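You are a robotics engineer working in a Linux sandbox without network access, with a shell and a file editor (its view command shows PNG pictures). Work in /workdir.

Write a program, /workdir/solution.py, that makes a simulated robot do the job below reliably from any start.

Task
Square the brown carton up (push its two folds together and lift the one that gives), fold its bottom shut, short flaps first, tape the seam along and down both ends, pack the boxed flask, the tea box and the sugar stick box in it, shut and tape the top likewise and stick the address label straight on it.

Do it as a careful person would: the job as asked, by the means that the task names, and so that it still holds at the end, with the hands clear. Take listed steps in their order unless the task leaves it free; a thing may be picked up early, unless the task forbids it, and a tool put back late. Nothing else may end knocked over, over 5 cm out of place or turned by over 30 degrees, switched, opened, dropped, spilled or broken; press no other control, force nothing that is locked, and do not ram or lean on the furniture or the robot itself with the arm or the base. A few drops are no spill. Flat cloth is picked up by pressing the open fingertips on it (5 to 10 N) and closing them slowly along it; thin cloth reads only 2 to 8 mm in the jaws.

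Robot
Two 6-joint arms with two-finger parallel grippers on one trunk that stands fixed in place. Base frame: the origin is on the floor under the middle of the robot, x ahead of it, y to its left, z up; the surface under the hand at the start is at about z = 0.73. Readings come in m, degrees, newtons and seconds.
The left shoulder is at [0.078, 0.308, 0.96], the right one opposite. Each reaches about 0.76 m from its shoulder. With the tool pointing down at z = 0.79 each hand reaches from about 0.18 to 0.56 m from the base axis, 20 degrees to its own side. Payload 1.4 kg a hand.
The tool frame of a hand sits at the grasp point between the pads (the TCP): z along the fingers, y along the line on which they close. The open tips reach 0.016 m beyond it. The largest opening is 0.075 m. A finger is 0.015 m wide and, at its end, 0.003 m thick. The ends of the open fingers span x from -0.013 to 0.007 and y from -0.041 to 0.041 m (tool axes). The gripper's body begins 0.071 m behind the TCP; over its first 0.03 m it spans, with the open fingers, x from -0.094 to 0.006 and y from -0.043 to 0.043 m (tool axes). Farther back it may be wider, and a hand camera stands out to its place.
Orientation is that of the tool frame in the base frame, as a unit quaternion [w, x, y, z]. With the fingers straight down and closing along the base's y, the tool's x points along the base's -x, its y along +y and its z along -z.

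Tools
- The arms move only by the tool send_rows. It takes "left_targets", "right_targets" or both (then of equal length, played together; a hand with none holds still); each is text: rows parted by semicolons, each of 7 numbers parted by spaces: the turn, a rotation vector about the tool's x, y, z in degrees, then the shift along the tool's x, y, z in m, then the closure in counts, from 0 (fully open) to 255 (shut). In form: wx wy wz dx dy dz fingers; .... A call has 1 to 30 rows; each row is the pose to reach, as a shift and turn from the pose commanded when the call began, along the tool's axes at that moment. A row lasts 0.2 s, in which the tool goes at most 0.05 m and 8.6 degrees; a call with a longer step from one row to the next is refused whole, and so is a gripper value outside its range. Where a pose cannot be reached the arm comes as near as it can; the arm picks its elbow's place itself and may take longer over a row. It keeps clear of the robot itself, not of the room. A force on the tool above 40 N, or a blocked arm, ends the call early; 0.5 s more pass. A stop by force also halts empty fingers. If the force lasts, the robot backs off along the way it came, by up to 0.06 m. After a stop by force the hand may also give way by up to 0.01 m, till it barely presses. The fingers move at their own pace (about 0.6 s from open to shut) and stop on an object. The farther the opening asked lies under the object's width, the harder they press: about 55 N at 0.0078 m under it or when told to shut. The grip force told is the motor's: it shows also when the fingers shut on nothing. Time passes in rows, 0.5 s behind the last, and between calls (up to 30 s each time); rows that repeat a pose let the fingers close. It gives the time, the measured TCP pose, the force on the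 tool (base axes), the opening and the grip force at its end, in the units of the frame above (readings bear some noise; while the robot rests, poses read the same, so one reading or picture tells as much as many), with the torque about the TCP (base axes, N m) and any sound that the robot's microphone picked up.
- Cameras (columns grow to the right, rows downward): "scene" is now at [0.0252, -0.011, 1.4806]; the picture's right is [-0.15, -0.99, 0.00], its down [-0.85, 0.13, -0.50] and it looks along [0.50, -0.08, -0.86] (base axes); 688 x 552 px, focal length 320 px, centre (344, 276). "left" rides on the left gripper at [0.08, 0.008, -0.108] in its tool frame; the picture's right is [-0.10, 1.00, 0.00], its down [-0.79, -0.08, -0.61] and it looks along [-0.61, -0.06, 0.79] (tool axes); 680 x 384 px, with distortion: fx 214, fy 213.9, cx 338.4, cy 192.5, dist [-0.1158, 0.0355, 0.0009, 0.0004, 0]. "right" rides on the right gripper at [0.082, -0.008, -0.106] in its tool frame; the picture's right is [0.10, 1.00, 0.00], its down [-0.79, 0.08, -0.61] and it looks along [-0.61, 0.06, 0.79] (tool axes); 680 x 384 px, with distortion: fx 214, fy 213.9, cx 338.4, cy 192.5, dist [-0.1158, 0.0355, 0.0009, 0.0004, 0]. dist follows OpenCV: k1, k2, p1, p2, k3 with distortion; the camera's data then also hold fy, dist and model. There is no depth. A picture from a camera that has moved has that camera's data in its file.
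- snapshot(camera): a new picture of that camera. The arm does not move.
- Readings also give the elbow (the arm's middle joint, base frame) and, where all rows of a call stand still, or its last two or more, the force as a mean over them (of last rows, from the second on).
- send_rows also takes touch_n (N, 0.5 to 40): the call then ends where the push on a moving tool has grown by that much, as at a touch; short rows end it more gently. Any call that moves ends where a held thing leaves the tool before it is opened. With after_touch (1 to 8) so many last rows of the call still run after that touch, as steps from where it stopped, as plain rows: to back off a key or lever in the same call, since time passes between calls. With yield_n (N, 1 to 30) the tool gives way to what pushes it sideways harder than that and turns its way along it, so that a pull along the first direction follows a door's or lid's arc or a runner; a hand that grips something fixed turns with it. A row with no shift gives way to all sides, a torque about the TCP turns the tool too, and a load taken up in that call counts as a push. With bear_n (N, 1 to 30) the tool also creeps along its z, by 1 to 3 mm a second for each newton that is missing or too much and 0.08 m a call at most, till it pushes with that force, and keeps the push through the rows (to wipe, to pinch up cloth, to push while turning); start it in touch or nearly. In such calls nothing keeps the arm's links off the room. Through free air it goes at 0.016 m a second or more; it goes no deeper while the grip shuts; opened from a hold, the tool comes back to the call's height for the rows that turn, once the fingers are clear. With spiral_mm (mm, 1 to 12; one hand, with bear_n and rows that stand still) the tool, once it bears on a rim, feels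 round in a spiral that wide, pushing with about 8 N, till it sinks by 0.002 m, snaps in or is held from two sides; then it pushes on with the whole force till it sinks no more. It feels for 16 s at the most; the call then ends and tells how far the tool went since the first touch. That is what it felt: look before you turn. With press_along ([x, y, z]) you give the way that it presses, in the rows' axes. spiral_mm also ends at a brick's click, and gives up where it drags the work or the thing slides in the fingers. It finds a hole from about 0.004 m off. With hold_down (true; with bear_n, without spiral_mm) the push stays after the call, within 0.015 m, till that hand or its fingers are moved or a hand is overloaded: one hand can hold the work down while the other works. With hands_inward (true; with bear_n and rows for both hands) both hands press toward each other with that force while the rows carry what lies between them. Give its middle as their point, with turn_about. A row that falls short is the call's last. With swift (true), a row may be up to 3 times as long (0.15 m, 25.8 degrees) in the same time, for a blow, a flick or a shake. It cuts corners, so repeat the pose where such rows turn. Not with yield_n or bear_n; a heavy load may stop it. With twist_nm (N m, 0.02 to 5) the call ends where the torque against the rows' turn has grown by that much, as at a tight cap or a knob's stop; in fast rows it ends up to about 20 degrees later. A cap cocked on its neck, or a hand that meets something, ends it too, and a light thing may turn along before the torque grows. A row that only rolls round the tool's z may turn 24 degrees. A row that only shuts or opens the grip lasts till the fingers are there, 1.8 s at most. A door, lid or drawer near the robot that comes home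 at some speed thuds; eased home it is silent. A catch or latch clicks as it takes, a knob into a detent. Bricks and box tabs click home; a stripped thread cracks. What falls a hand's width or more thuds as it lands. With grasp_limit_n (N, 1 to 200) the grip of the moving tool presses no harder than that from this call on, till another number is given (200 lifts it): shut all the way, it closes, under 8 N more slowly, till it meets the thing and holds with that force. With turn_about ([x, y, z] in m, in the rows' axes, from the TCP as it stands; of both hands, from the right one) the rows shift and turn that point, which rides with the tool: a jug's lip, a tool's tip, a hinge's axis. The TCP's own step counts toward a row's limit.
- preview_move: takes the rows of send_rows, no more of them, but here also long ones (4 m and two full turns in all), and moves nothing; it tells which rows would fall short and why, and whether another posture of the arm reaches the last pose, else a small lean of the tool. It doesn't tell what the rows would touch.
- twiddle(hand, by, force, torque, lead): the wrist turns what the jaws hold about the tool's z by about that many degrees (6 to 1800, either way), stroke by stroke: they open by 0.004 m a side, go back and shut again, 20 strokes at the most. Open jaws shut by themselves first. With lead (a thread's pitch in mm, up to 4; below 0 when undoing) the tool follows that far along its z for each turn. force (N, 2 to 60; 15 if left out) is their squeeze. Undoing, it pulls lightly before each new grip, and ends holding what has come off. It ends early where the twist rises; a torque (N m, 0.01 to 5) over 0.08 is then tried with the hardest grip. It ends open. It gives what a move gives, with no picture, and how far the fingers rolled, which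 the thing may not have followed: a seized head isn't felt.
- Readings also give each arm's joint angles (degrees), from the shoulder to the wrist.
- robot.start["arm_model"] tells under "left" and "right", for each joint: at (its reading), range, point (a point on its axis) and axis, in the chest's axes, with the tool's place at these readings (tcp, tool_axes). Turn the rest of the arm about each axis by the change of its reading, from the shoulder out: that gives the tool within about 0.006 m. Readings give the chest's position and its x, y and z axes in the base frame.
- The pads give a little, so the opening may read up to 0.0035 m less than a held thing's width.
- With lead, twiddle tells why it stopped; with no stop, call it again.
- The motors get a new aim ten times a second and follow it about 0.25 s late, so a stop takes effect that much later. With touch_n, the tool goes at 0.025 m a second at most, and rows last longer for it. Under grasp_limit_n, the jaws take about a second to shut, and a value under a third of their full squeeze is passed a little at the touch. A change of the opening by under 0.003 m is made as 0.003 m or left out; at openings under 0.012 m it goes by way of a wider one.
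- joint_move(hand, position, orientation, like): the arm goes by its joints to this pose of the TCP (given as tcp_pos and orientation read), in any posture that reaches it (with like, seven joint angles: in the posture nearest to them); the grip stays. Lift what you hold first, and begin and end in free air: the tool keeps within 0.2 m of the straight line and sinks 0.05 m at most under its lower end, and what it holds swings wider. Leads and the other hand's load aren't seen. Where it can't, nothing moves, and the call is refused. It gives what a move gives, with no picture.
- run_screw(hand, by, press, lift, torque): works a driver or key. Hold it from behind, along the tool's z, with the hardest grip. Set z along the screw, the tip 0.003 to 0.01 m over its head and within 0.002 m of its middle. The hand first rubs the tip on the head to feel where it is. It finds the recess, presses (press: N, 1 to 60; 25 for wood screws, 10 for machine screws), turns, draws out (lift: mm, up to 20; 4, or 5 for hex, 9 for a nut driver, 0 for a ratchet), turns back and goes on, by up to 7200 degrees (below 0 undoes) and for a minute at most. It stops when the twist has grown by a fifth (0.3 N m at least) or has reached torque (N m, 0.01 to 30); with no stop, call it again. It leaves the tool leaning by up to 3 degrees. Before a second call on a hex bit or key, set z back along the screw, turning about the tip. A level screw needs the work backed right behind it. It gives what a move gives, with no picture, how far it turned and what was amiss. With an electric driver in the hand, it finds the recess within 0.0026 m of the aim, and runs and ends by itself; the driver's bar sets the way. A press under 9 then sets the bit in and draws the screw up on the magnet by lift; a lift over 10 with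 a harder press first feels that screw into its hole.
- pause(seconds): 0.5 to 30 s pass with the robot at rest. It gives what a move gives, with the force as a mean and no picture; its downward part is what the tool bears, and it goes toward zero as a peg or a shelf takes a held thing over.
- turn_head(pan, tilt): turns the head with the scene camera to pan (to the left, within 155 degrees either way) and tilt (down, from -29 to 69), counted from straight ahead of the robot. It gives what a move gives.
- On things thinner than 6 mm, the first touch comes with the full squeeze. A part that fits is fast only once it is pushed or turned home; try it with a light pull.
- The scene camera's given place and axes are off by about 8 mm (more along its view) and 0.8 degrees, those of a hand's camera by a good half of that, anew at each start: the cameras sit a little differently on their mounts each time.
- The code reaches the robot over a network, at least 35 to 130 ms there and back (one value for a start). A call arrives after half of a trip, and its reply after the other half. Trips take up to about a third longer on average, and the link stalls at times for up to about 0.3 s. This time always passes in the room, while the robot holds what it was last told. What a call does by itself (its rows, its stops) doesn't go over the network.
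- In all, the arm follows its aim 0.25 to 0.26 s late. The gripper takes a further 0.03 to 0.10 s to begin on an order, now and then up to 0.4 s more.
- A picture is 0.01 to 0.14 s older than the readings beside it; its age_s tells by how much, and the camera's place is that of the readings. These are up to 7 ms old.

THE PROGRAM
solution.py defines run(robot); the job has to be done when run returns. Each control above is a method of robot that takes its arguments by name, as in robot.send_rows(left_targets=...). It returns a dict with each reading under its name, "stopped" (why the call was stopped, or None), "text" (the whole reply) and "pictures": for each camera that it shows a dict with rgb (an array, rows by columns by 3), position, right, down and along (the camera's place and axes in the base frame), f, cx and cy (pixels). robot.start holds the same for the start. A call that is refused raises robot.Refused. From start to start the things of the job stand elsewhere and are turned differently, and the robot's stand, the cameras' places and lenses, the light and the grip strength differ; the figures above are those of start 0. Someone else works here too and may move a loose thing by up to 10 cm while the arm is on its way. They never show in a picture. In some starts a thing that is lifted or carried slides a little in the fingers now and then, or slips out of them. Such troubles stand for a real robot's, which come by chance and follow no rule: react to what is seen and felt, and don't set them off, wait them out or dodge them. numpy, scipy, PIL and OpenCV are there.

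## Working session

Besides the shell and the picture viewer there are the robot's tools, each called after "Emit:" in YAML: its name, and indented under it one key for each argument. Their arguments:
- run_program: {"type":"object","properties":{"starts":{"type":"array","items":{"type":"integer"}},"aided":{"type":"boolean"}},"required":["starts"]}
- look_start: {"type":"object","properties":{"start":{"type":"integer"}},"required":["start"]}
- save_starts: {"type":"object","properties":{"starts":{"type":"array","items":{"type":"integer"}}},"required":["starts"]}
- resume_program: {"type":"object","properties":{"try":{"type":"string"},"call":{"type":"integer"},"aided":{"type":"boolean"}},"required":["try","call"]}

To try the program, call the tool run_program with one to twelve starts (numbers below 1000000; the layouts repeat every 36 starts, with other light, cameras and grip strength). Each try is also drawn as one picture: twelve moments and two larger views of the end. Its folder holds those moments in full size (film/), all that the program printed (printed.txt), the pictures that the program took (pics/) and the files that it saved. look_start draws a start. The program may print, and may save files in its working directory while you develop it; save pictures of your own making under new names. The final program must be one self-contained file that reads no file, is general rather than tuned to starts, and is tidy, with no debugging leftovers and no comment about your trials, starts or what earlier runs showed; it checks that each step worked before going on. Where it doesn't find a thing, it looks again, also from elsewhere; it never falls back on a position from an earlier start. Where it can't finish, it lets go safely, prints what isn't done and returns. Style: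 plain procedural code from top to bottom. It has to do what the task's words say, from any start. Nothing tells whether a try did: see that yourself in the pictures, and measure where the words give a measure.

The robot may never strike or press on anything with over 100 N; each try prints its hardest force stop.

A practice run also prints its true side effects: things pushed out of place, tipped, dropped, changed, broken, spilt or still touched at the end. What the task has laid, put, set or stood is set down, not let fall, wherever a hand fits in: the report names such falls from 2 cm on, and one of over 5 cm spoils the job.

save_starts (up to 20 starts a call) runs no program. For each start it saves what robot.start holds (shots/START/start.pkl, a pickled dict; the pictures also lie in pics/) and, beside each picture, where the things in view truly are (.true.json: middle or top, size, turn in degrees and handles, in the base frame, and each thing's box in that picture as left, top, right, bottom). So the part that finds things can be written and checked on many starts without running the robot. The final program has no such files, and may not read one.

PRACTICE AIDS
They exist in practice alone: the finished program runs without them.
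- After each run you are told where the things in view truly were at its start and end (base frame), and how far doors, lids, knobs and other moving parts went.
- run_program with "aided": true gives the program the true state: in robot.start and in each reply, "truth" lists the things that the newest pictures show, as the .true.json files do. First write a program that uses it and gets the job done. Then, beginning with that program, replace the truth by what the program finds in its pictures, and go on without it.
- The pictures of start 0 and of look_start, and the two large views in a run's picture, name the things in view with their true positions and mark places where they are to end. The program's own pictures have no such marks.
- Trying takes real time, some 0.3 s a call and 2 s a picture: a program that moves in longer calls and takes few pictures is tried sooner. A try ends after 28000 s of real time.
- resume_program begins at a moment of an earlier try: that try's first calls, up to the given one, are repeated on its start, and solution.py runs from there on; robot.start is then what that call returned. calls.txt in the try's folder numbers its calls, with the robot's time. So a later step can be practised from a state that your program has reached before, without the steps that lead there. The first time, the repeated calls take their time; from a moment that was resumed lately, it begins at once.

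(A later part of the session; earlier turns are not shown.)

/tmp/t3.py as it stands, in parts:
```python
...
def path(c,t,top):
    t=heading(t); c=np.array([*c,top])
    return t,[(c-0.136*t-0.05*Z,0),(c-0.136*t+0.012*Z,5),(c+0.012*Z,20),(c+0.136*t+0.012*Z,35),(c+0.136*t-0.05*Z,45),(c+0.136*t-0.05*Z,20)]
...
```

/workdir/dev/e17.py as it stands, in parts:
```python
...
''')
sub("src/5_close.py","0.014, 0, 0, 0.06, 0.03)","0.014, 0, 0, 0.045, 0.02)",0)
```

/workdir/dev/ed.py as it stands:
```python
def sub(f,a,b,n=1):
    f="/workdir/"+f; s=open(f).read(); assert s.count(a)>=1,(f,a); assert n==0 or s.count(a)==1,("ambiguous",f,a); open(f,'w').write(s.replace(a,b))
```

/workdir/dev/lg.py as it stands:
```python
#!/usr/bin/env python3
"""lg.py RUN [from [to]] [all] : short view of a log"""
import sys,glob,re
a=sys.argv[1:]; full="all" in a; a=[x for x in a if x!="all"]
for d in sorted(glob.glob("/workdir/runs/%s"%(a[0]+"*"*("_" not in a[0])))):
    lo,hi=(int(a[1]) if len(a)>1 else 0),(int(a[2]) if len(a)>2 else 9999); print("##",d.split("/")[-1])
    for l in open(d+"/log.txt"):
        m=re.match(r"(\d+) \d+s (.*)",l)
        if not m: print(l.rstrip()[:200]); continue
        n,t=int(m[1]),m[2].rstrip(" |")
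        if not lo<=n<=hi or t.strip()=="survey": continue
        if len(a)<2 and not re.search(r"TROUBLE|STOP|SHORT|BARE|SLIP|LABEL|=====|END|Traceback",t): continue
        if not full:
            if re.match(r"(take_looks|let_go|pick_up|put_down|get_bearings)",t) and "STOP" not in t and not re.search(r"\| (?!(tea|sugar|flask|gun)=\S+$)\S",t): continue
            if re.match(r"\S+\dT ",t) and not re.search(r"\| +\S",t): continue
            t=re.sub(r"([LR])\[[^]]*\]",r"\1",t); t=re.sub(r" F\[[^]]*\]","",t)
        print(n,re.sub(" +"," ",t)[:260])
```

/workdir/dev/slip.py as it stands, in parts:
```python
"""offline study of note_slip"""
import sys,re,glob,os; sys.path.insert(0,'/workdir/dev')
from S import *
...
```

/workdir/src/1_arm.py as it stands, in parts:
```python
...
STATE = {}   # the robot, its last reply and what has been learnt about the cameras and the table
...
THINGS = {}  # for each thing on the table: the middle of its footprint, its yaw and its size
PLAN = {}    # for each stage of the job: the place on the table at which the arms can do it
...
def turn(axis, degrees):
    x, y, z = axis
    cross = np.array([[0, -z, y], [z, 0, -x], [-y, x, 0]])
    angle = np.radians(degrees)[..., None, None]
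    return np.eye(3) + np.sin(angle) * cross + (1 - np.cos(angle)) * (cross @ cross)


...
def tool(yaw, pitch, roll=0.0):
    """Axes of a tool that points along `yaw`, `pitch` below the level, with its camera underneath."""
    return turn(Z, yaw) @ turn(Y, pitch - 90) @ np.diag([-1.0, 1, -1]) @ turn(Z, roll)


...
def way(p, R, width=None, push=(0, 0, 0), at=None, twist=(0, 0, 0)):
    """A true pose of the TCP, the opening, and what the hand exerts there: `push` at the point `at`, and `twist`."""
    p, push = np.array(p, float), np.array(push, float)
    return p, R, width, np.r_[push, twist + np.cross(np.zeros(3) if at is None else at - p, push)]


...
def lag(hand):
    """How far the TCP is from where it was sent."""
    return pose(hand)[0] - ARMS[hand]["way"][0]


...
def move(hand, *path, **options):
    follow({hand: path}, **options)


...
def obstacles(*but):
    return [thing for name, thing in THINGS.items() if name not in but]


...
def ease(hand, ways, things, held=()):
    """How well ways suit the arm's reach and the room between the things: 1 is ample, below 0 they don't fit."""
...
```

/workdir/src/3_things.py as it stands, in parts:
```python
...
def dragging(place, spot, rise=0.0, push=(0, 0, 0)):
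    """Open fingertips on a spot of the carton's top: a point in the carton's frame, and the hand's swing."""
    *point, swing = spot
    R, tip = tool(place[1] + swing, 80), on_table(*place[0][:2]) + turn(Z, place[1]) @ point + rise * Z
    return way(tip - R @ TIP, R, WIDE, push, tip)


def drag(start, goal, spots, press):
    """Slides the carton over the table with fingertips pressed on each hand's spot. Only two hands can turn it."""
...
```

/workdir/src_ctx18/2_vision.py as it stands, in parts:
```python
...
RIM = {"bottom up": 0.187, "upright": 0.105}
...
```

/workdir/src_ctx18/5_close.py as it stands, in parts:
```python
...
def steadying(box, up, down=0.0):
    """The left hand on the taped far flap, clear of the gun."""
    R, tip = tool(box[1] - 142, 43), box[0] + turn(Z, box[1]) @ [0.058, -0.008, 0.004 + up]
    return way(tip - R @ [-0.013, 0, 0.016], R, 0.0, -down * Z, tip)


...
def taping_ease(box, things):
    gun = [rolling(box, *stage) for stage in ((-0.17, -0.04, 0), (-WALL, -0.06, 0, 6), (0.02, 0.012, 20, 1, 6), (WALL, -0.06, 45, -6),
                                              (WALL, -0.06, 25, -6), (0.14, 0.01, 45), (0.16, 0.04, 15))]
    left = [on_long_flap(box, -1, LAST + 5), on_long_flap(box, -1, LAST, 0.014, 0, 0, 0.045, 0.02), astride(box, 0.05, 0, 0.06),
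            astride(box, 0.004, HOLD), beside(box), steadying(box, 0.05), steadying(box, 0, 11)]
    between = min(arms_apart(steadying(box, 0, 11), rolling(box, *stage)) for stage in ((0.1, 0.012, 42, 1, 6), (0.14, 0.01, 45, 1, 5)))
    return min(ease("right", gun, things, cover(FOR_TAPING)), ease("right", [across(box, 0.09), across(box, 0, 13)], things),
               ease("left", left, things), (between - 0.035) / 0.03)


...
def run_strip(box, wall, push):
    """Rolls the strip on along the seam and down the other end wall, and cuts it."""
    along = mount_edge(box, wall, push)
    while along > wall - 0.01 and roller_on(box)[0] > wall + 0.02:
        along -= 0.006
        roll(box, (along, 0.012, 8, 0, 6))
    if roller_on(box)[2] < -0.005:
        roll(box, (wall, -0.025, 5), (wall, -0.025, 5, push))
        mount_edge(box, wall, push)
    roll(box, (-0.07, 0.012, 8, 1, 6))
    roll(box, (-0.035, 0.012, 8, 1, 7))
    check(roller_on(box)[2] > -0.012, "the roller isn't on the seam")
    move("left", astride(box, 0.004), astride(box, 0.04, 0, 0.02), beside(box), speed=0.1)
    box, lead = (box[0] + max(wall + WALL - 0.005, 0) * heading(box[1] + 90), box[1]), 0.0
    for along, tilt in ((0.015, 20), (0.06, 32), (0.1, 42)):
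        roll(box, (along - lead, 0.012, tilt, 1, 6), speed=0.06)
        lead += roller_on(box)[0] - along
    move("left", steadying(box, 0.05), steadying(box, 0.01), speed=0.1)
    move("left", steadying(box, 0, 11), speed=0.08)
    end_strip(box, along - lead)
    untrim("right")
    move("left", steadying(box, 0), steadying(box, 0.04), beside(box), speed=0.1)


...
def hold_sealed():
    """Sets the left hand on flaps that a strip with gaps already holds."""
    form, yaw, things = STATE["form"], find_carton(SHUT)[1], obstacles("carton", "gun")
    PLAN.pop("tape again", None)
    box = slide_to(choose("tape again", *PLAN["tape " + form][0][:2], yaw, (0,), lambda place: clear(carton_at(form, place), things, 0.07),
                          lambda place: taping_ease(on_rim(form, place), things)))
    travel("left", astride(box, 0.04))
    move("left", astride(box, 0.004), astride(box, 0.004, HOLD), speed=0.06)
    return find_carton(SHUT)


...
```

```bash
cd /workdir && cat src/3_things.py src/8_plan.py
```

```text
# ---------------------------------------------------------------- moving loose things

# A grasp is a thing's name with the TCP's place and the tool's axes in the thing's own frame.
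WEIGHT = {"flask": 2.5, "tea": 0.7, "sugar": 1.0, "gun": 3.8}
GUN_BALLS = np.array([[0.033, 0.0075, 0.029, 0.06], [0.1, -0.035, 0.029, 0.036], [0.135, -0.045, 0.029, 0.03],
                      [-0.09, -0.018, 0.029, 0.02], [-0.135, -0.018, 0.029, 0.02]])
HANDLE = np.array([-0.052, -0.018, 0.026])
FOR_TAPING = ("gun", HANDLE, tool(180, 105))


def box_grasp(name, pitch, ahead):
    return name, np.array([ahead, 0, THINGS[name][2][2] - 0.004]), tool(0, pitch)


def holding(grasp, origin, axes, width=0.0, borne=1.0, push=(0, 0, 0), at=(0, 0, 0)):
    """The way that puts a grasped thing's frame at `origin`, bears part of its weight and pushes at its point `at`."""
    name, spot, grip = grasp
    weight, balance = borne * WEIGHT[name] * Z, np.array([0.02 * (name == "gun"), 0, 0.025])
    twist = np.cross(axes @ (balance - spot), weight) + np.cross(axes @ (at - spot), push)
    return way(origin + axes @ spot, axes @ grip, width, weight + push, twist=twist)


def over(grasp, place, rise, width=0.0, borne=0.0):
    return holding(grasp, place[0] + rise * Z, turn(Z, place[1]), width, borne)


def cover(grasp, size=None):
    """Balls, in the tool's axes, that cover a grasped thing."""
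    name, spot, grip = grasp
    balls = GUN_BALLS
    if name in BOXES:
        length, width, height = size
        balls = np.array([[x, 0, height / 2, 0.65 * width] for x in np.linspace(-0.5, 0.5, 4) * (length - width)])
    return [np.c_[(balls[:, :3] - spot) @ grip, balls[:, 3]]]


def grasp_ease(hand, grasp, place, things):
    return ease(hand, [over(grasp, place, rise, WIDE) for rise in (0, 0.075)], things)


def hovering(hand, place):
    """The way in which a held thing hangs over a place; higher if something tall stands close by."""
    ways = [over(ARMS[hand]["grasp"], place, rise, borne=1) for rise in (0.075, 0.11)]
    return max(ways, key=lambda option: ease(hand, [option], obstacles(), ARMS[hand]["held"]))


def pick_up(hand, grasp, yaw):
    """Takes a thing, whose yaw is counted as `yaw`, and lifts it a little."""
    name = grasp[0]
    place = THINGS[name] = (THINGS[name][0], yaw, THINGS[name][2])
    travel(hand, over(grasp, place, 0.06, WIDE))
    if find(name, look(hand)) and apart(place, THINGS[name]) < (0.022 if name == "gun" else 0.015):
        place = blend(place, (THINGS[name][0], yaw + wrap(THINGS[name][1] - yaw, 180)), 0 if name == "gun" else 0.6)
    else:
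        rest(hand)
        survey(name)
        check(apart(place, THINGS[name]) < 0.012, "the %s was moved" % name)
        travel(hand, over(grasp, place, 0.06, WIDE))
    move(hand, over(grasp, place, 0.04, WIDE), speed=0.1)
    trim(hand)
    move(hand, over(grasp, place, 0, WIDE), speed=0.08)
    if lag(hand)[2] > 0.006:
        trim(hand)
        move(hand, over(grasp, place, 0, WIDE), speed=0.08)
    check(lag(hand)[2] < 0.01, "the fingers don't get down beside the " + name)
    move(hand, over(grasp, place, 0), grasp_limit_n=200 if name == "gun" else 14)
    check(opening(hand) > 0.015, "the %s isn't in the jaws" % name)
    length, width, height = THINGS.pop(name)[2]
    if name in BOXES and abs(opening(hand) + 0.001 - height) < abs(opening(hand) + 0.001 - width):
        width, height = height, width
    ARMS[hand].update(held=cover(grasp, (length, width, height)), grasp=grasp, source=(*place[:2], (length, width, height)))
    move(hand, over(grasp, place, 0.01, borne=1), hovering(hand, place), speed=0.08)
    glance()


def vacant(place, size):
    return all(gap((*place[:2], size), THINGS[name]) > 0.003 for name in BOXES if name in THINGS)


def put_down(hand, place):
    grasp = ARMS[hand]["grasp"]
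    travel(hand, hovering(hand, place))
    glance()
    check(vacant(place, ARMS[hand]["source"][2]), "something lies where the %s is to go" % grasp[0])
    trim(hand)
    move(hand, over(grasp, place, 0.015, borne=1), speed=0.08)
    if lag(hand)[2] > 0.012:
        move(hand, hovering(hand, place), speed=0.08)
        raise Trouble("the %s doesn't get down to the table" % grasp[0])
    move(hand, over(grasp, place, 0, borne=1), over(grasp, place, -0.004), speed=0.05)
    width = min(opening(hand) + 0.025, WIDE)
    ARMS[hand]["held"] = []
    THINGS[grasp[0]] = (*place[:2], ARMS[hand]["source"][2])
    move(hand, over(grasp, place, 0, width))
    move(hand, over(grasp, place, 0.07, width), speed=0.1)


def put_back(hand):
    """Sets down what a hand holds where it came from, or on the nearest free spot."""
    centre, yaw, size = ARMS[hand]["source"]
    spots = [(centre + distance * heading(angle), yaw) for distance in (0, 0.03, 0.06, 0.09, 0.12) for angle in range(0, 360, 45)]
    free = [spot for spot in spots if vacant(spot, size) and grasp_ease(hand, ARMS[hand]["grasp"], spot, obstacles()) > 0]
    put_down(hand, (free + spots)[0])


def let_go(hand):
    """Sets down what a hand holds, or opens it, and draws it back."""
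    untrim(hand)
    if ARMS[hand]["held"] and opening(hand) > 0.015:
        put_back(hand)
    else:
        (p, R), width = pose(hand), min(opening(hand) + 0.015, WIDE)
        ARMS[hand]["held"] = []
        move(hand, *[way(p, R, width)] * 3, way(p - 0.06 * R[:, 2] + 0.02 * Z, R, width), speed=0.08)


def gun_grasp(start, goal, things):
    """How well the gun can be carried from one place to another, and the best grasp for that."""
    best = -np.inf, None
    for axes in [tool(0, pitch) for pitch in (65, 55, 72, 45, 38)] + [tool(180, pitch) for pitch in (105, 90, 75)]:
        rating = min(grasp_ease("right", ("gun", HANDLE, axes), place, things) for place in (start, goal))
        if rating > best[0]:
            best = rating, ("gun", HANDLE, axes)
    return best


def leading(hold, part, turned, tip, width=0.0):
    """The right hand on the gun, which is part of the way to its working place, turned, and tipped over about its length.
    The hold is a spot on the gun, the end to which the hand points, and the hand's pitch, swing and lean."""
    (centre, yaw, _), (roll, droop), (spot, end, pitch, swing, lean) = THINGS["gun"], STATE["attitude"], hold
    grip = gun_frame((0, 0, 0), roll, droop)[1].T @ turn(Z, swing) @ turn(X, lean) @ tool(end, pitch)
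    x = *(centre + part * (PLAN["gun"][0] + 0.04 * X - centre))[:2], yaw + turned
    middle, axes = gun_frame(x, roll + tip, np.interp(abs(tip), (0, 55, 84), (droop, 0, 19)))
    p, R = middle + axes @ spot, axes @ grip
    lowest = (p + R @ TIP)[2] - abs(R[2, 1]) * (width / 2 + 0.003)
    return way(p + max(TABLE + 0.003 - lowest, 0) * Z, R, width)


def best_stroke():
    """The hold on the gun's handle or roller, and the stroke, that gain most. The hand may be askew, to reach further."""
    (centre, yaw, _), (roll, droop), things = THINGS["gun"], STATE["attitude"], obstacles("gun")
    middle, axes = gun_frame((0, 0, 0), roll, droop)
    parts = [middle - TABLE * Z + part @ axes.T for part in (ROLL, NOSE)]
    bulk = [(centre + turn(Z, yaw) @ (part.mean(0) * (1, 1, 0)), yaw, np.r_[np.ptp(part, axis=0)[:2], part[:, 2].max()] - 0.015) for part in parts]
    strokes = [(part, turned, 0) for part in (1, 0.6, 0.3) for turned in (part * wrap(PLAN["gun"][1] - yaw), 0)]
    strokes += [(1, turned, {90: -55, 180: 84, 270: 55}[roll]) for turned in range(-175, 176, 25) if roll]
    spots = [(x, -0.018, 0) for x in (-0.075, -0.1, -0.13)] + [(0.1415, -0.0505, 0)]
    best = -np.inf, None, None
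    for hold in product(spots, (0, 180), (42, 55, 70, 90, 105, 118), (0, -25, 25), (0, -25, 25, -48, 48)):
        roller = hold[0][0] > 0
        askew = abs(hold[3]) + abs(hold[4]) + 30 * roller
        reach = min(ease("right", [leading(hold, 0, 0, 0, WIDE)], things + bulk[:2 - roller]), 0.5)
        for part, turned, tip in strokes:
            gain = 0.15 * part + (0.6 - abs(turned) / 500 if tip else 0.15 * bool(turned)) - askew / 100 - abs(hold[0][0])
            if reach + gain > best[0] and not (askew and tip or roller and turned):
                p, R = leading(hold, part, turned, tip)[:2]
                rating = min(reach, ease("right", [leading(hold, part, turned, 0), way(p, R, 0.05), way(p - 0.07 * R[:, 2] + 0.02 * Z, R, 0.05)], things))
                best = max(best, (rating + gain, hold, (part, turned, tip)))
    check(best[0] > -2, "the gun lies out of reach")
    return best[1:]


def lead_gun():
    """Draws the gun over the table toward its working place, and there tips it on to its next side unless it lies flat."""
    hold, (part, turned, tip) = best_stroke()
    (p, R), steps = leading(hold, 0, 0, 0, WIDE)[:2], np.linspace(0.125, 1, 8)
    travel("right", way(p - 0.05 * R[:, 2] + 0.03 * Z, R, WIDE))
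    move("right", way(p - 0.04 * R[:, 2], R), speed=0.08)
    trim("right")
    move("right", way(p, R), speed=0.06)
    move("right", leading(hold, 0, 0, 0, 0.055), leading(hold, 0, 0, 0), speed=0.03, grasp_limit_n=15 if any(hold[3:]) or hold[0][0] > 0 else 200)
    move("right", *[leading(hold, k * part, k * turned, 0) for k in steps], *[leading(hold, part, turned, k * tip) for k in steps], speed=0.06, spin=25)
    width = min(opening("right") + 0.03, WIDE)
    p, R = leading(hold, part, turned, tip, width)[:2]
    THINGS["gun"] = blend(THINGS["gun"], PLAN["gun"], part)[0], THINGS["gun"][1] + turned, THINGS["gun"][2]
    move("right", *[way(p, R, width)] * 4, way(p - 0.08 * R[:, 2], R, width), speed=0.06)
    rest("right")


def shift_gun(goal):
    """Carries the gun to a place. If it lies too far out or not on its side plate, that is put right first."""
    for _ in range(8):
        rating, grasp = gun_grasp(THINGS["gun"], goal, obstacles("gun"))
        if STATE["attitude"] == ON_PLATE and (rating > 0.15 or apart(THINGS["gun"], PLAN["gun"]) < 0.07):
            pick_up("right", grasp, THINGS["gun"][1])
            put_down("right", goal)
            rest("right")
            survey("gun")
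            return
        lead_gun()
        survey("gun")
    raise Trouble("the gun can't be laid flat within reach")


def towing(box, hold, up, width=0.0):
    """A hand from above on a standing flap. The hold is the flap's number, the place along it, and the hand's swing and pitch."""
    flap, along, swing, pitch = hold
    outward = box[1] + 90 * (flap + 1)
    R, tip = tool(outward + swing, pitch), box[0] + turn(Z, outward) @ [(0.1218, 0.0868)[flap % 2], along, up]
    return way(tip - R @ TIP, R, width)


def tow(place):
    """Draws the open carton by one of its flaps to a place, or as far toward it as one hold reaches."""
    start, things, goal = find_carton(), obstacles("carton"), on_rim(STATE["form"], place)

    def rating(option):
        hand, part, *hold = option
        return part + 0.2 * (hold[0] % 2) + min(0.6, ease(hand, [towing(box, hold, up, 0.05) for box in (start, blend(start, goal, part)) for up in (0.055, 0.12)], things))

    hand, part, *hold = max(product(HANDS, (1, 0.6), range(4), (0, -0.045, 0.045), (-90, 90), (75, 62, 90, 110, 125)), key=rating)
    goal = blend(start, goal, part)
    travel(hand, towing(start, hold, 0.125, 0.06))
    confirm_carton()
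    move(hand, towing(start, hold, 0.058, 0.06), speed=0.08)
    move(hand, towing(start, hold, 0.058), grasp_limit_n=40)
    check(opening(hand) > 0.0012, "a flap isn't in the jaws")
    move(hand, *[towing(blend(start, goal, part), hold, 0.06) for part in np.linspace(0.1, 1, 10)], speed=0.06, spin=20)
    note_carton(STATE["form"], goal)
    move(hand, *[towing(goal, hold, up, 0.04) for up in (0.06, 0.06, 0.06, 0.125)], speed=0.08)
    rest(hand)
    return find_carton()


def dragging(place, spot, rise=0.0, push=(0, 0, 0)):
    """Open fingertips on a spot of the carton's top: a point in the carton's frame, and the hand's swing."""
    *point, swing = spot
    R, tip = tool(place[1] + swing, 80), on_table(*place[0][:2]) + turn(Z, place[1]) @ point + rise * Z
    return way(tip - R @ TIP, R, WIDE, push, tip)


def drag(start, goal, spots, press):
    """Slides the carton over the table with fingertips pressed on each hand's spot. Only two hands can turn it."""
    def through(*stages, speed):
        follow({hand: [dragging(blend(start, goal, part), spot, rise, press * (0.45 * pull * pulls[hand] - down * Z))
                       for part, rise, down, pull in stages] for hand, spot in spots.items()}, speed=speed, spin=20)

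    goal, pulls = blend(start, goal, 1 + min(0.4, 0.02 / len(spots) / apart(start, goal))), {}
    for hand, spot in spots.items():
        shift = dragging(goal, spot)[0] - dragging(start, spot)[0]
        pulls[hand] = shift / max(np.linalg.norm(shift), 0.02)
        travel(hand, dragging(start, spot, 0.05))
    confirm_carton()
    through((0, 0.015, 0, 0), speed=0.08)
    trim(*spots)
    through((0, 0, 0, 0), (0, 0, 1, 0), speed=0.05)
    through(*[(part, 0, 1, 1) for part in (0, 0.25, 0.5, 0.75, 1)], speed=0.06)
    through((1, 0, 1, 0), (1, 0, 0, 0), (1, 0.06, 0, 0), speed=0.08)


def slide_to(goal):
    """Slides the shut carton to a place, unless it is near enough, and returns how it then stands."""
    box = find_carton(SHUT)
    for _ in range(3):
        if apart(box, (goal[0], box[1])) > 0.02:
            drag(box, (goal[0], box[1]), {"right": (0, 0, RIM[STATE["form"]] + 0.004, 0)}, 8)
            note_carton(STATE["form"], (goal[0], box[1]), SHUT)
            rest("right")
            box = find_carton(SHUT)
    return box


# ---------------------------------------------------------------- where the work is done

def clear(thing, things, overhang):
    """How well a footprint keeps off the things and on the table, on the scale of `ease`."""
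    corners = posed([block(0, thing[2])], *thing[0][:2], thing[1])[0]
    near, left = STATE["edges"]
    return min(corners[:, 0].min() - near + overhang, left - corners[:, 1].max() + overhang, *[gap(thing, other) for other in things]) / 0.02


def choose(stage, x, y, yaw, turns, *ratings, span=0.12, step=0.02):
    """Plans a stage at the place near a nominal one whose worst rating is best. A place chosen before is preferred."""
    steps = np.arange(-span, span + 0.001, step)
    options = [(np.hypot(dx, dy) / 0.4 + abs(more) / 100, (on_table(x + dx, y + dy), yaw + more)) for dx in steps for dy in steps for more in turns]
    if stage in PLAN:
        options.append((np.hypot(*(PLAN[stage][0][:2] - (x, y))) / 0.4 - 0.3, PLAN[stage]))
    score = -np.inf
    for cost, place in sorted(options, key=lambda option: option[0]):
        value = 0.8
        for rating in ratings:
            if value - cost > score:
                value = min(value, rating(place))
        if value - cost > score:
            PLAN[stage], score = place, value - cost
            STATE.setdefault("scores", {})[stage] = value
    return PLAN[stage]


def make_plan():
    """Chooses the places, given the things that stay where they are. Returns the footprints that the boxes have to keep off."""
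    fixed, zones = obstacles(*BOXES, "flat", "carton", "gun"), []
    centre, yaw, _ = STATE["gun place"]
    back = choose("gun back", *centre[:2], yaw, (0, -9, 9, -17, 17), lambda place: gun_grasp(place, place, fixed)[0] + 0.4, span=0.02)
    choose("gun", 0.42, -0.5, 65, (0, -10, 10, -20), lambda place: clear((*place, (0.2, 0.1, 0.06)), fixed, 0.015),
           lambda place: grasp_ease("right", FOR_TAPING, place, fixed), lambda place: gun_grasp(back, place, fixed)[0] + 0.4)
    near = fixed + [(*PLAN["gun"], (0.307, 0.125, 0.058))]

    def stands(place, overhang=0.07):
        return clear(carton_at("upright", place), fixed, overhang)

    for form in ("upright",) if "bottom taped" in DONE else ("upright", "bottom up"):
        shut = choose("shut " + form, 0.455, -0.15, 5, (0, -7, 7), stands, lambda place: folding_ease(on_rim(form, place), near))
        tape = choose("tape " + form, 0.46, -0.13, 60, (0, -5, 7, 14), stands, lambda place: stands(blend(shut, place, 0.5)),
                      lambda place: taping_ease(on_rim(form, place), fixed),
                      lambda place: 1 if form == "upright" else tumbling_ease(place, place, HIGH_HOLD, near))
        if form == "bottom up":
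            zones += [carton_at(form, blend(shut, tape, part)) for part in (0, 0.5, 1)]
    pack = choose("pack", 0.44, -0.08, 50, (0, -15, 15), lambda place: stands(place, 0.09), lambda place: packing_ease(place, fixed),
                  lambda place: pinching_ease(on_rim("upright", place), near),
                  lambda place: standing_ease("on end", place, (place[0], place[1] - 90), near, 3)[0])
    tipped = (pack[0], pack[1] - 90)
    zones.append(carton_at("upright", THINGS["carton"] if STATE["form"] == "upright" else pack))
    if STATE["form"] not in ("on end", "upright"):
        centre, yaw = (THINGS["carton"] if "bottom taped" in DONE else PLAN["tape bottom up"])[:2]
        PLAN.pop("lift", None)
        start = choose("lift", *centre[:2], yaw, (0, -7, -14), stands, lambda place: 0.3 + tumbling_ease(place, place, LOW_HOLD, near), span=0.1)
        on_end = choose("on end", 0.43, -0.11, 0, (0, -10, -20), lambda place: clear(carton_at("on end", place), fixed, 0.07),
                        lambda place: 0.4 + min(clear(part, fixed, 0.15) for part in swept(start, place) + trail("on end", place, tipped)),
                        lambda place: tumbling_ease(start, place, TIPPING[1:] + ((90, 0.05, 0.03),), near),
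                        lambda place: min(standing_ease("on end", (place[0] + off * X, place[1]), tipped, near)[0] for off in (-0.035, 0.02)))
        zones += [carton_at("bottom up", start), carton_at("on end", on_end), *swept(start, on_end), *trail("on end", on_end, tipped)]
    if "flat" in THINGS:
        flat, around = THINGS["flat"], obstacles(*BOXES, "flat")

        def turnable(spot, yaw):
            return turning_ease(((spot, flat[1]), (spot, yaw)), around) + 0.3

        centre, yaw = choose("square", *flat[0][:2], flat[1], [0] + [yaw - flat[1] for yaw in range(-15, 21, 5)], *squaring_ratings(around),
                             lambda place: 1 if abs(place[1] - flat[1]) < 5 else max(turnable(*place), 0.5), span=0.16)
        spot = choose("turn", *centre[:2], yaw, (0,), lambda place: clear((*place, flat[2]), around, 0.16),
                      lambda place: min(turnable(*place), turnable(place[0] + 0.02 * (X - Y), yaw)))[0]
        zones += [flat, squaring_zone((centre, yaw)), (centre + (SPAN / 2 + 0.07) * heading(yaw + 90), yaw, (0.2, 0.14, 0.1))]
        if abs(yaw - flat[1]) > 5 and turning_ease((flat, (centre, yaw)), around) < 0:
            zones += [(spot, turned, flat[2]) for turned in (flat[1], yaw)]
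    if "top taped" in DONE:
        centre, yaw, _ = THINGS["carton"]
        choose("label", *centre[:2], yaw, (0,), stands, lambda place: labelling_ease(place, fixed), span=0.16)
    return zones


def parked(name, things, zones):
    """How well a box keeps out of the way and lies ready for packing."""
    others = [thing for other, thing in things.items() if other not in (name, "flat", "carton")]
    room_left = min(clear(things[name], zones + others, 0.025), 1)
    return room_left if room_left < 0 else min(room_left, packing_yaw(name, {**dict(enumerate(others)), name: things[name], "carton": zones_carton(zones)})[0])


def zones_carton(zones):
    return carton_at("upright", THINGS["carton"] if STATE["form"] == "upright" else PLAN["pack"])


def shifting_grasp(name, goal, things):
    """The best hand, grasp and pair of yaws to take a box from where it lies to a goal."""
    others = [thing for other, thing in things.items() if other != name]
    options = []
    for hand in HANDS:
        for pitch, ahead in ((70, 0), (85, 0), (55, 0), (45, -0.03), (40, -0.04)):
            grasp = box_grasp(name, pitch, ahead)
            ends = [max((grasp_ease(hand, grasp, (place[0], yaw), others), yaw) for yaw in (wrap(place[1]), wrap(place[1] + 180)))
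                    for place in (things[name], goal)]
            options.append((min(ends[0][0], ends[1][0]), hand, grasp, ends[0][1], ends[1][1]))
            if options[-1][0] > 0.6:
                return options[-1]
    return max(options, key=lambda option: option[0])


def parking_moves(zones):
    """A few moves after which all boxes that lie on the table are well parked."""
    names = [name for name in BOXES if name in THINGS]
    near, left = STATE["edges"]
    chance, best, score = np.random.default_rng(0), [], min([parked(name, THINGS, zones) for name in names] + [1])
    for _ in range(60):
        if score > 0.25 - 0.15 * len(best):
            break
        things, moves, worst = dict(THINGS), [], 1
        for name in chance.permutation(names):
            if parked(name, things, zones) < 0.3 or chance.random() < 0.2:
                spots = [(on_table(*chance.uniform((near + 0.04, 0.05), (0.6, min(left - 0.03, 0.42)))), chance.uniform(-100, 20), things[name][2]) for _ in range(80)]
                goal = max(spots, key=lambda spot: parked(name, {**things, name: spot}, zones) - apart(spot, things[name]))
                rating, *shift = shifting_grasp(name, goal, things)
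                things[name], worst = goal, min(worst, rating + 0.3)
                moves.append((goal, *shift))
        value = min(worst, *[parked(name, things, zones) for name in names]) - 0.15 * len(moves)
        if value > score:
            best, score = moves, value
    STATE.setdefault("scores", {})["park"] = score
    return best


def prepare(*needed):
    """Looks at the table, plans the places and moves boxes that are in the way."""
    if "carton" in THINGS:
        find_carton()
    survey(*needed, *[name for name in BOXES if name not in DONE])
    for name in BOXES:
        if name in THINGS and STATE["form"] == "upright" and gap((THINGS[name][0], 0, (0, 0)), THINGS["carton"]) < 0:
            del THINGS[name]
            DONE.add(name)
    moves = parking_moves(make_plan())
    for goal, hand, grasp, yaw, goal_yaw in moves:
        rest(*[other for other in HANDS if other != hand])
        pick_up(hand, grasp, yaw)
        put_down(hand, (goal[0], goal_yaw))
    if moves:
        rest(*HANDS)
        survey(*[name for name in needed if name not in DONE])
```

```bash
cd /workdir && python3 dev/lg.py 115_start32 | head -40; grep -n "steadying\|run_strip" runs/115_start32/log.txt | head -20; cat dev/overlay.py | head -120
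```

```text
## 115_start32
0 ===== 0 find the things real 0s
30 ===== 1 square the carton real 45s
98 ===== 2 stand it bottom up real 209s
110 ===== 3 shut and tape the bottom real 242s
183  SLIP [0,0,6] -1.4 err[7,-5,-3] tilt 89.4 err[10,2,-4] tilt 90.8 true 91
209 run_strip:1854 |L e[0,0,0] r0 o0.0 |R e[-2,-3,0] r1 o21.9 | STOP stopped in row 6 (left hand): the arm was blocked (hand on something outside); the commanded pose is now the measured one
223 ===== 3 shut and tape the bottom real 528s
227  BARE 56
229  BARE 2
245  SLIP [-1,0,1] -0.8 err[10,-1,-4] tilt 90.2 err[11,1,-5] tilt 91.1 true 91
272 run_strip:1854 |L e[0,0,0] r0 o0.0 |R e[-5,0,0] r1 o21.9 | STOP stopped in row 6 (left hand): the arm was blocked (hand on something outside); the commanded pose is now the measured one
286 ===== 3 shut and tape the bottom real 666s
290  BARE 54
292  BARE 0
308  SLIP [-2,0,3] -1.0 err[8,-3,-1] tilt 89.5 err[10,1,-2] tilt 90.5 true 90
336 run_strip:1854 |L e[0,0,0] r0 o0.0 |R e[-2,0,1] r1 o21.9 | STOP stopped in row 6 (left hand): the arm was blocked (hand on something outside); the commanded pose is now the measured one
350 ===== 3 shut and tape the bottom real 808s
354  BARE 54
356  BARE 0
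372  SLIP [-1,0,4] -1.0 err[8,-3,-3] tilt 89.8 err[11,2,-4] tilt 90.8 true 90
399 run_strip:1854 |L e[0,0,0] r0 o0.0 |R e[-3,-1,0] r1 o21.9 | STOP stopped in row 6 (left hand): the arm was blocked (hand on something outside); the commanded pose is now the measured one
413 ===== 3 shut and tape the bottom real 946s
417  BARE 54
419  BARE 2
435  SLIP [0,0,3] -1.2 err[8,-1,-4] tilt 89.8 err[10,3,-4] tilt 91.1 true 90
462 run_strip:1854 |L e[0,0,0] r0 o0.0 |R e[-4,1,1] r2 o21.9 | STOP stopped in row 6 (left hand): the arm was blocked (hand on something outside); the commanded pose is now the measured one
475 END real 1071s
203:192 361s run_strip:1841 |L e[3,0,1] r1 F[-3,1,19] o43.5 |R[525,-153,1122] e[-9,1,-7] r3 F[-2,0,-1] o21.9 ro[-62,-5,5] | gun=[536,-161,1076,-30,89]  
204:193 361s run_strip:1841 |L e[3,0,1] r1 F[-2,1,20] o43.5 |R[531,-155,1122] e[-10,-1,-7] r3 F[-6,0,-2] o21.9 ro[-67,-4,5] | gun=[541,-161,1076,-32,89]  rip 
205:194 362s run_strip:1841 |L e[3,0,1] r1 F[-2,2,18] o43.5 |R[538,-154,1122] e[-9,0,-7] r3 F[-7,1,-3] o21.9 ro[-73,-1,5] | gun=[548,-160,1076,-34,89]  
206:195 363s run_strip:1841 |L e[3,0,1] r1 F[-4,1,19] o43.5 |R[543,-153,1122] e[-9,4,-8] r3 F[-7,0,-3] o21.9 ro[-77,3,5] | gun=[554,-160,1076,-33,89]  
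207:196 364s run_strip:1841 |L e[3,0,1] r1 F[-3,1,19] o43.5 |R[548,-156,1122] e[-10,4,-7] r3 F[4,1,0] o21.9 ro[-83,2,6] | gun=[558,-161,1076,-33,89]  
208:197 365s run_strip:1841 |L e[3,0,1] r1 F[-2,2,19] o43.5 |R[553,-159,1122] e[-10,4,-7] r3 F[-6,1,-4] o21.9 ro[-88,0,5] | gun=[563,-165,1076,-32,89]  rip 
209:198 365s run_strip:1841 |L e[3,0,1] r1 F[-2,1,20] o43.5 |R[559,-163,1122] e[-9,3,-8] r3 F[-6,1,-4] o21.9 ro[-96,-1,5] | gun=[570,-169,1076,-33,89]  
210:199 366s run_strip:1841 |L e[3,0,1] r1 F[-2,1,19] o43.5 |R[565,-165,1122] e[-9,3,-8] r3 F[-4,1,-2] o21.9 ro[-102,0,5] | gun=[575,-171,1076,-32,89]  
211:200 367s run_strip:1841 |L e[3,0,1] r1 F[-2,0,18] o43.5 |R[571,-167,1122] e[-8,3,-8] r3 F[0,0,1] o21.9 ro[-108,0,5] | gun=[582,-173,1076,-33,89]  rip 
212:201 368s run_strip:1841 |L e[3,0,1] r1 F[-2,1,20] o43.5 |R[576,-169,1122] e[-8,4,-8] r3 F[-3,1,-2] o21.9 ro[-114,0,5] | gun=[586,-174,1076,-35,89]  
213:202 370s run_strip:1845 |L e[3,0,1] r1 F[-2,0,19] o43.5 |R[520,-147,1123] e[-6,1,-6] r2 F[3,0,3] o21.9 ro[-58,0,6] | gun=[533,-156,1077,-28,89]  rip 
214:203 371s run_strip:1846 |L e[3,0,1] r1 F[-2,0,19] o43.5 |R[488,-134,1123] e[-6,0,-6] r1 F[2,-1,3] o21.9 ro[-25,-1,6] | gun=[501,-143,1077,-27,89]  rip 
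215:204 375s run_strip:1848 |L[416,61,990] e[0,-1,0] r0 F[1,-2,1] o0.0 |R e[-6,0,-6] r1 F[2,-2,3] o21.9 |  
216:205 378s run_strip:1851 |R[402,-99,1123] e[-9,-1,-3] r2 F[3,-1,0] o21.9 ro[31,-1,8] | gun=[423,-111,1081,-24,90]  rip,rip 
217:206 379s run_strip:1851 |R[341,-71,1113] e[-6,-1,-2] r1 F[1,0,4] o21.9 ro[54,2,8] | gun=[371,-87,1077,-23,90]  rip 
218:207 381s run_strip:1851 |R[274,-44,1098] e[-3,-2,-1] r1 F[2,0,4] o21.9 ro[96,2,9] | gun=[309,-62,1069,-22,90]  rip 
219:208 384s run_strip:1853 |L[481,-48,941] e[-1,0,8] r1 F[2,-1,2] o0.0 |R e[-4,-2,-1] r1 F[1,0,2] o21.9 |  
220:209 386s run_strip:1854 |L[494,-58,942] e[0,0,0] r0 F[-1,1,-1] o0.0 |R e[-2,-3,0] r1 F[0,0,0] o21.9 |  STOP stopped in row 6 (left hand): the arm was blocked (hand on something outside); the commanded pose is now the measured one
267:254 457s run_strip:1841 |L e[0,0,2] r0 F[-2,1,21] o43.5 |R[527,-151,1122] e[-9,1,-8] r3 F[-2,0,-1] o21.9 ro[-63,-5,4] | gun=[535,-163,1076,-33,89]  
268:255 458s run_strip:1841 |L e[0,0,2] r0 F[-3,1,19] o43.5 |R[533,-151,1122] e[-10,1,-8] r3 F[-4,1,-2] o21.9 ro[-67,-3,4] | gun=[541,-163,1076,-35,89]  rip 


# ================================================================ debug overlay
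import sys, os, pickle, time, traceback, base64, zlib
DBG = {"calls": 0, "truth": {}, "told": {}, "ang": "", "n": 0}
LOGF = open("log.txt", "w")
os.makedirs("dbg", exist_ok=True)
NAMES = {"boxed flask": "flask", "tea box": "tea", "sugar stick box": "sugar", "red tape gun": "gun", "label feeder": "feeder", "address label": "label",
         "brown carton": "C", "brown carton inside": "in"}


def log(*words):
    LOGF.write(("%d %.0fs " % (DBG["calls"], STATE["last"]["time_s"] if "last" in STATE else 0)) + " ".join(str(w) for w in words).replace(", ", ",") + "\n")
    LOGF.flush()


def mm(v):
    return (np.asarray(v) * 1000).round().astype(int).tolist()


class Spy:
    def __init__(s, robot):
        s.robot, s.start, s.Refused = robot, robot.start, robot.Refused
        s.note(robot.start)

    def note(s, r):
        for t in r.get("truth", []) or []:
            DBG["truth"][NAMES.get(t["name"], t["name"].replace("brown carton ", ""))] = dict(t, call=DBG["calls"])

    def __getattr__(s, name):
        def call(**k):
            DBG["calls"] += 1
            r = getattr(s.robot, name)(**k)
            s.note(r)
            for key in r:
                if "out of reach" in key:
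                    log("SHORT", where(), key[:5], r[key][:110])
            if r.get("heard"):
                DBG["heard"] = DBG.get("heard", "") + " " + str(r["heard"])
            if name == "snapshot":
                DBG["pic"] = r["pictures"][k["camera"]]
                if KEEP:
                    cv2.imwrite("dbg/%03d_%s_%s.jpg" % (DBG["calls"], k["camera"], DBG.get("tag") or where().split(":")[0]), np.asarray(DBG["pic"]["rgb"])[:, :, ::-1], [1, 92])
            return r
        return call


def where():
    f = sys._getframe(1)
    while f.f_code.co_name in ("move", "both", "travel", "rest", "roll", "follow", "call", "look", "logged", "snap", "survey", "find_carton", "find", "check", "accept_carton", "glance", "__getattr__") and f.f_back:
        f = f.f_back
    return "%s:%d" % (f.f_code.co_name, f.f_lineno)


def changes():
    s, T = "", DBG["truth"]
    for n, t in T.items():
        if "now" in t or t["call"] != DBG["calls"] or (n == "C" and "in" in T and T["in"]["call"] == DBG["calls"] and STATE["form"] in RIM):
            continue
        v = np.r_[np.array(t.get("centre", t.get("top"))) * 1000, t.get("yaw", 0), t.get("tilt", 0)]
        if n == "in" and STATE["form"] not in RIM:
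            continue
        if n in DBG["told"] and np.abs(v - DBG["told"][n]).max() > 3.5:
            s += " %s=%s" % (n, v.round().astype(int).tolist())
        if n not in DBG["told"] or np.abs(v - DBG["told"][n]).max() > 3.5:
            DBG["told"][n] = v
    for n, t in sorted(T.items()):
        if "now" in t and n not in ("back wall", "right wall") and t["call"] == DBG["calls"]:
            k = ("k" if "back" in n else n[0]) + n.split()[1][0]
            if abs(t["now"] - DBG["told"].get(k, 0)) > 2.5:
                DBG["told"][k] = t["now"]
                s += " %s=%d" % (k, t["now"])
    return s


def snap(camera="scene", tag=None):
    DBG["tag"] = tag
    STATE["robot"].snapshot(camera=camera)
    DBG["tag"] = None


_follow = follow


def follow(paths, **k):
    at, trouble = where(), None
    if sys._getframe(2).f_code.co_name == "travel":
        at += "T"
    try:
        _follow(paths, **k)
    except Trouble as e:
        trouble = e
    s = at
    for h in HANDS:
        if h in paths or ARMS[h]["way"][3].any():
            dev = np.linalg.norm(rotvec(read_pose(h)[1] @ ARMS[h]["aim"][1].T))
            s += " |%s%s e%s r%.0f%s F%s o%.1f" % (h[0].upper(), mm(pose(h)[0]) if h in paths else "", mm(lag(h)), skew(h), " D%.1f" % dev if dev > 17 else "", np.round(STATE["last"][h + "_wrist_force"]).astype(int).tolist(), 1000 * opening(h))
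    if "right" in paths and sys._getframe(2).f_code.co_name == "roll":
        s += " ro%s" % mm(roller_on(sys._getframe(2).f_locals["box"]))
    log(s, "|" + changes(), DBG.pop("heard", ""), "STOP %s" % trouble if trouble else "")
    if trouble or at.split(":")[0] in SNAP:
        snap("scene", at.replace(":", "_"))
    if trouble:
        raise trouble


_look = look


def look(camera="scene"):
    state = pickle.dumps(({k: dict(v, pictures=None) if k == "last" else v for k, v in STATE.items() if k != "robot"}, ARMS, THINGS, PLAN, DONE))
    view = _look(camera)
    picture = dict(DBG["pic"], rgb=cv2.imencode(".png", np.asarray(DBG["pic"]["rgb"]))[1])
    pickle.dump((camera, picture, state, {n: t for n, t in DBG["truth"].items() if t["call"] == DBG["calls"]}), open("dbg/look_%03d.pkl" % DBG["calls"], "wb"))
    return view


_find = find
```

```bash
cd /workdir && cp -r src src_ctx19 && cat dev/ed.py && cat > /tmp/e1.py <<'EOF'
import sys
sys.path.insert(0,'/workdir/dev')
from ed import sub
sub("src/5_close.py", """    R, tip = tool(box[1] - 142, 43), box[0] + turn(Z, box[1]) @ [0.058, -0.008, 0.004 + up]
    return way(tip - R @ [-0.013, 0, 0.016], R, 0.0, -down * Z, tip)
""", """    R, tip = tool(box[1] - 142, 43), box[0] + turn(Z, box[1]) @ [0.068, 0, 0.004 + up]
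    return way(tip - R @ [0.006, 0, 0.016], R, 0.0, -down * Z, tip)


def steady(box):
    \"\"\"Feels for the top with the left hand and presses on it as hard as that arm can.\"\"\"
    move("left", steadying(box, 0.05), steadying(box, 0.015), speed=0.1)
    move("left", steadying(box, 0, 3), speed=0.05)
    rise = lag("left")[2]
    try:
        move("left", steadying(box, rise, 12), speed=0.08)
    except Trouble:
        move("left", steadying(box, rise, 9), speed=0.05)
""")
sub("src/5_close.py", """    move("left", steadying(box, 0.05), steadying(box, 0.01), speed=0.1)
    move("left", steadying(box, 0, 11), speed=0.08)
    end_strip""", """    steady(box)
    end_strip""")
sub("src/5_close.py", "steadying(box, 0, 11)", "steadying(box, 0, 12)", 0)
sub("src/5_close.py", """    PLAN.pop("tape again", None)
""", """    PLAN["tape again"] = THINGS["carton"][:2]
""")
sub("src/3_things.py", """            drag(box, (goal[0], box[1]), {"right": (0, 0, RIM[STATE["form"]] + 0.004, 0)}, 8)
""", """            ends, spots = (box, (goal[0], box[1])), [(-0.6 * off, off, RIM[STATE["form"]] + 0.004, 0) for off in (0, 0.03, 0.06, 0.09)]
            spot = max(spots, key=lambda option: min(ease("right", [dragging(end, option, 0.06) for end in ends], obstacles("carton")), 0.3))
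            drag(*ends, {"right": spot}, 8)
""")
EOF
python3 /tmp/e1.py; grep -n "^def shape" -A32 src/2_vision.py; grep -n "^ROLL\|^NOSE\|^GUN\|^ON_PLATE" src/*.py; grep -n "^def note_carton" -A16 src/2_vision.py; grep -n "^def carton_at" -A10 src/2_vision.py; cat dev/slip.py
```

```text
def sub(f,a,b,n=1):
    f="/workdir/"+f; s=open(f).read(); assert s.count(a)>=1,(f,a); assert n==0 or s.count(a)==1,("ambiguous",f,a); open(f,'w').write(s.replace(a,b))
225:def shape(name, view):
226-    """A thing's parts in its own frame, the evidence for it in a picture, its size and the yaws at which to look for it."""
227-    light = np.where(view["hidden"], np.nan, view["colour"][..., 2])
228-    if name in BOXES:
229-        size, colour = BOXES[name]
230-        size = THINGS[name][2] if name in THINGS else size
231-        return [block((0, 0, size[2] / 2), size)], without_print(tinted(view, colour), view["print"]), size, range(0, 180, 45)
232-    if name == "gun":
233-        warm = np.maximum(view["colour"][..., :2] @ (1.0, -1.0) - 0.3, 2 * view["colour"][..., 0] - 1.2)
234-        warm = np.where(np.isnan(light) | (distance(view, BROWN) < 0.12), np.nan, np.clip(3 * warm - 1.5, -1, 1))
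235-        return [part + 0.029 * Z for part in GUN], warm, (0.307, 0.125, 0.058), range(0, 360, 45)
236-    if name == "feeder":
237-        grey = (distance(view, (0.08, -0.04)) < 0.2) & (view["colour"][..., 0] > -0.06)
238-        dark = np.where(grey & ~view["hidden"], np.clip(-2.5 * light - 1.2, -1, 1), -1)
239-        between = cv2.morphologyEx(cv2.morphologyEx((dark > 0).astype(np.uint8), cv2.MORPH_OPEN, np.ones((2, 2))), cv2.MORPH_CLOSE, np.ones((35, 35)))
240-        dark = np.where(distance(view, NEUTRAL) < 0.12, np.where(between, 1, np.nan), dark)
241-        return [block((0, 0, 0.0375), (0.118, 0.12, 0.075)), LABEL], dark, (0.156, 0.12, 0.075), (-20, 20)
242-    if name == "leaflet":
243-        white = np.where(distance(view, NEUTRAL) < 0.1, np.clip(8 * light - 2.4, -1, 1), -1)
244-        return [LEAFLET], without_print(np.where(np.isnan(light), np.nan, white), 31), (0.193, 0.42, 0.265, 30), (-15, 15)
245-    return FLAT, tinted(view, BROWN), (0.273, 0.413, 0.014), (-20, 20)
246-
247-
248-def gun_frame(x, roll, droop):
249-    """The middle and the axes of the gun where it rests on the table, rolled about its length and with its tail drooping."""
250-    axes = turn(Z, x[2]) @ turn(Y, -droop) @ turn(X, roll)
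251-    return on_table(*x[:2]) - (np.vstack([*GUN, NOSE, SIDE_PLATE]) @ axes[2]).min() * Z, axes
252-
253-
254-def locate_gun(view, warm):
255-    """Looks for the gun, however it lies, wherever there is something as red as its handle. Returns its place, the match and its attitude."""
256-    orange = cv2.morphologyEx((distance(view, ORANGE) < 0.2).astype(np.uint8), cv2.MORPH_OPEN, np.ones((2, 2)))
257-    for contour in cv2.findContours(orange, cv2.RETR_EXTERNAL, cv2.CHAIN_APPROX_SIMPLE)[0]:
src/2_vision.py:213:ROLL = np.array([[0.033 + 0.055 * cos(a), 0.0075 + 0.055 * sin(a), w] for a in range(0, 360, 20) for w in (-0.024, 0.024)])
src/2_vision.py:214:GUN = [ROLL, block((-0.09, -0.018, 0), (0.126, 0.022, 0.03))]
src/2_vision.py:215:NOSE = block((0.1415, -0.0505, 0), (0.024, 0.024, 0.05))
src/2_vision.py:217:ON_PLATE = (0, 0)  # the gun's roll about its length and the droop of its tail
src/3_things.py:5:GUN_BALLS = np.array([[0.033, 0.0075, 0.029, 0.06], [0.1, -0.035, 0.029, 0.036], [0.135, -0.045, 0.029, 0.03],
src/5_close.py:206:ROLLER = np.array([0.1415, -0.0505, 0.029])
355:def note_carton(form, place, folds=OPEN):
356-    THINGS["carton"] = carton_at(form, place, folds)
357-    STATE.update(form=form, folds=np.array(folds, float))
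358-
359-
360-def on_rim(form, place):
361-    return on_table(*place[0][:2]) + RIM.get(form, 0) * Z, place[1]
362-
363-
364-def drawings(view):
365-    """The colours of the leaflet's drawings of cartons; NaN elsewhere."""
366-    leaflet = outline(view, posed([LEAFLET], *THINGS["leaflet"][0][:2], THINGS["leaflet"][1]))
367-    return np.where(cv2.dilate(leaflet * (tinted(view, BROWN) > 0), np.ones((5, 5)))[..., None] > 0, view["colour"], np.nan)
368-
369-
370-def match_carton(view, form, folds, wide):
371-    """How well the carton is seen in this form, near where it was or anywhere, and its place, shear and folds."""
350:def carton_at(form, place, folds=OPEN):
351-    size = LYING[form] if form in LYING else (0.177, 0.247, RIM[form] + 0.004 + FLAP * cos(min(*folds, 90)))
352-    return on_table(*place[0][:2]), place[1], size
353-
354-
355-def note_carton(form, place, folds=OPEN):
356-    THINGS["carton"] = carton_at(form, place, folds)
357-    STATE.update(form=form, folds=np.array(folds, float))
358-
359-
360-def on_rim(form, place):
"""offline study of note_slip"""
import sys,re,glob,os; sys.path.insert(0,'/workdir/dev')
from S import *
from multiprocessing import Pool
files=[]
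for lg in sorted(glob.glob('/workdir/runs/109*/log.txt')+glob.glob('/workdir/runs/11*/log.txt')):
    for l in open(lg):
        if ' SLIP' in l: files.append(os.path.dirname(lg)+'/dbg/look_%03d.pkl'%int(l.split()[0]))
N=mod()
def prep(f):
    cam,truth=replay(N,f)
    if 'gun' not in truth: return None
    view,(p,R)=N.look(),N.pose("right")
    drawn=np.linalg.norm((view["colour"]-N.STATE["drawings"])[...,:2],axis=-1)<.12
    parts,ev=N.shape("gun",dict(view,hidden=drawn|view["hidden"]&(view["colour"][...,2]<-.8)))[:2]
    return view,p,R,parts,ev,truth['gun']
def variants(f):
    got=prep(f)
    if got is None: return None
    view,p,R,parts,ev,t=got; out=[]
    lat=-(R@N.FOR_TAPING[2].T)[:,2]; lat[2]=0; lat/=np.linalg.norm(lat)
    true=np.dot(t['centre'],lat)+.1415*N.sin(t['tilt']-90)
    for dz,dh,sd in VAR:
        P=[parts[0]+dz*N.Z,parts[1]+dh*N.Z]
        def grasp(s): return N.HANDLE+[s[0],s[3],s[1]],N.turn(N.Y,s[2])@N.FOR_TAPING[2]
        def model(s):
            spot,grip=grasp(s); return [p+(q-spot)@grip@R.T for q in P]
        s,m=N.locate(view,model,ev,[np.zeros(4)],sd) if sd else (np.zeros(4),1)
        spot,grip=grasp(s); ro=p+R@((N.ROLLER-spot)@grip); c=p+R@((.029*N.Z-spot)@grip)
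        out.append((1000*(ro@lat-true),90-s[2]-t['tilt']-.3,1000*(c[2]-t['centre'][2]),m))
    return out,t['tilt']
VAR=eval(sys.argv[1])
if __name__=="__main__":
    res=[r for r in Pool(2).map(variants,files) if r]
    A=np.array([r[0] for r in res]); print(len(A))
    for k,v in enumerate(VAR): a=A[:,k]; print(v,"lat %.1f sd %.1f max %.0f %.0f | tilt %.1f sd %.1f | z %.1f sd %.1f | match %.2f min %.2f"%(a[:,0].mean(),a[:,0].std(),a[:,0].min(),a[:,0].max(),a[:,1].mean(),a[:,1].std(),a[:,2].mean(),a[:,2].std(),a[:,3].mean(),a[:,3].min()))
```

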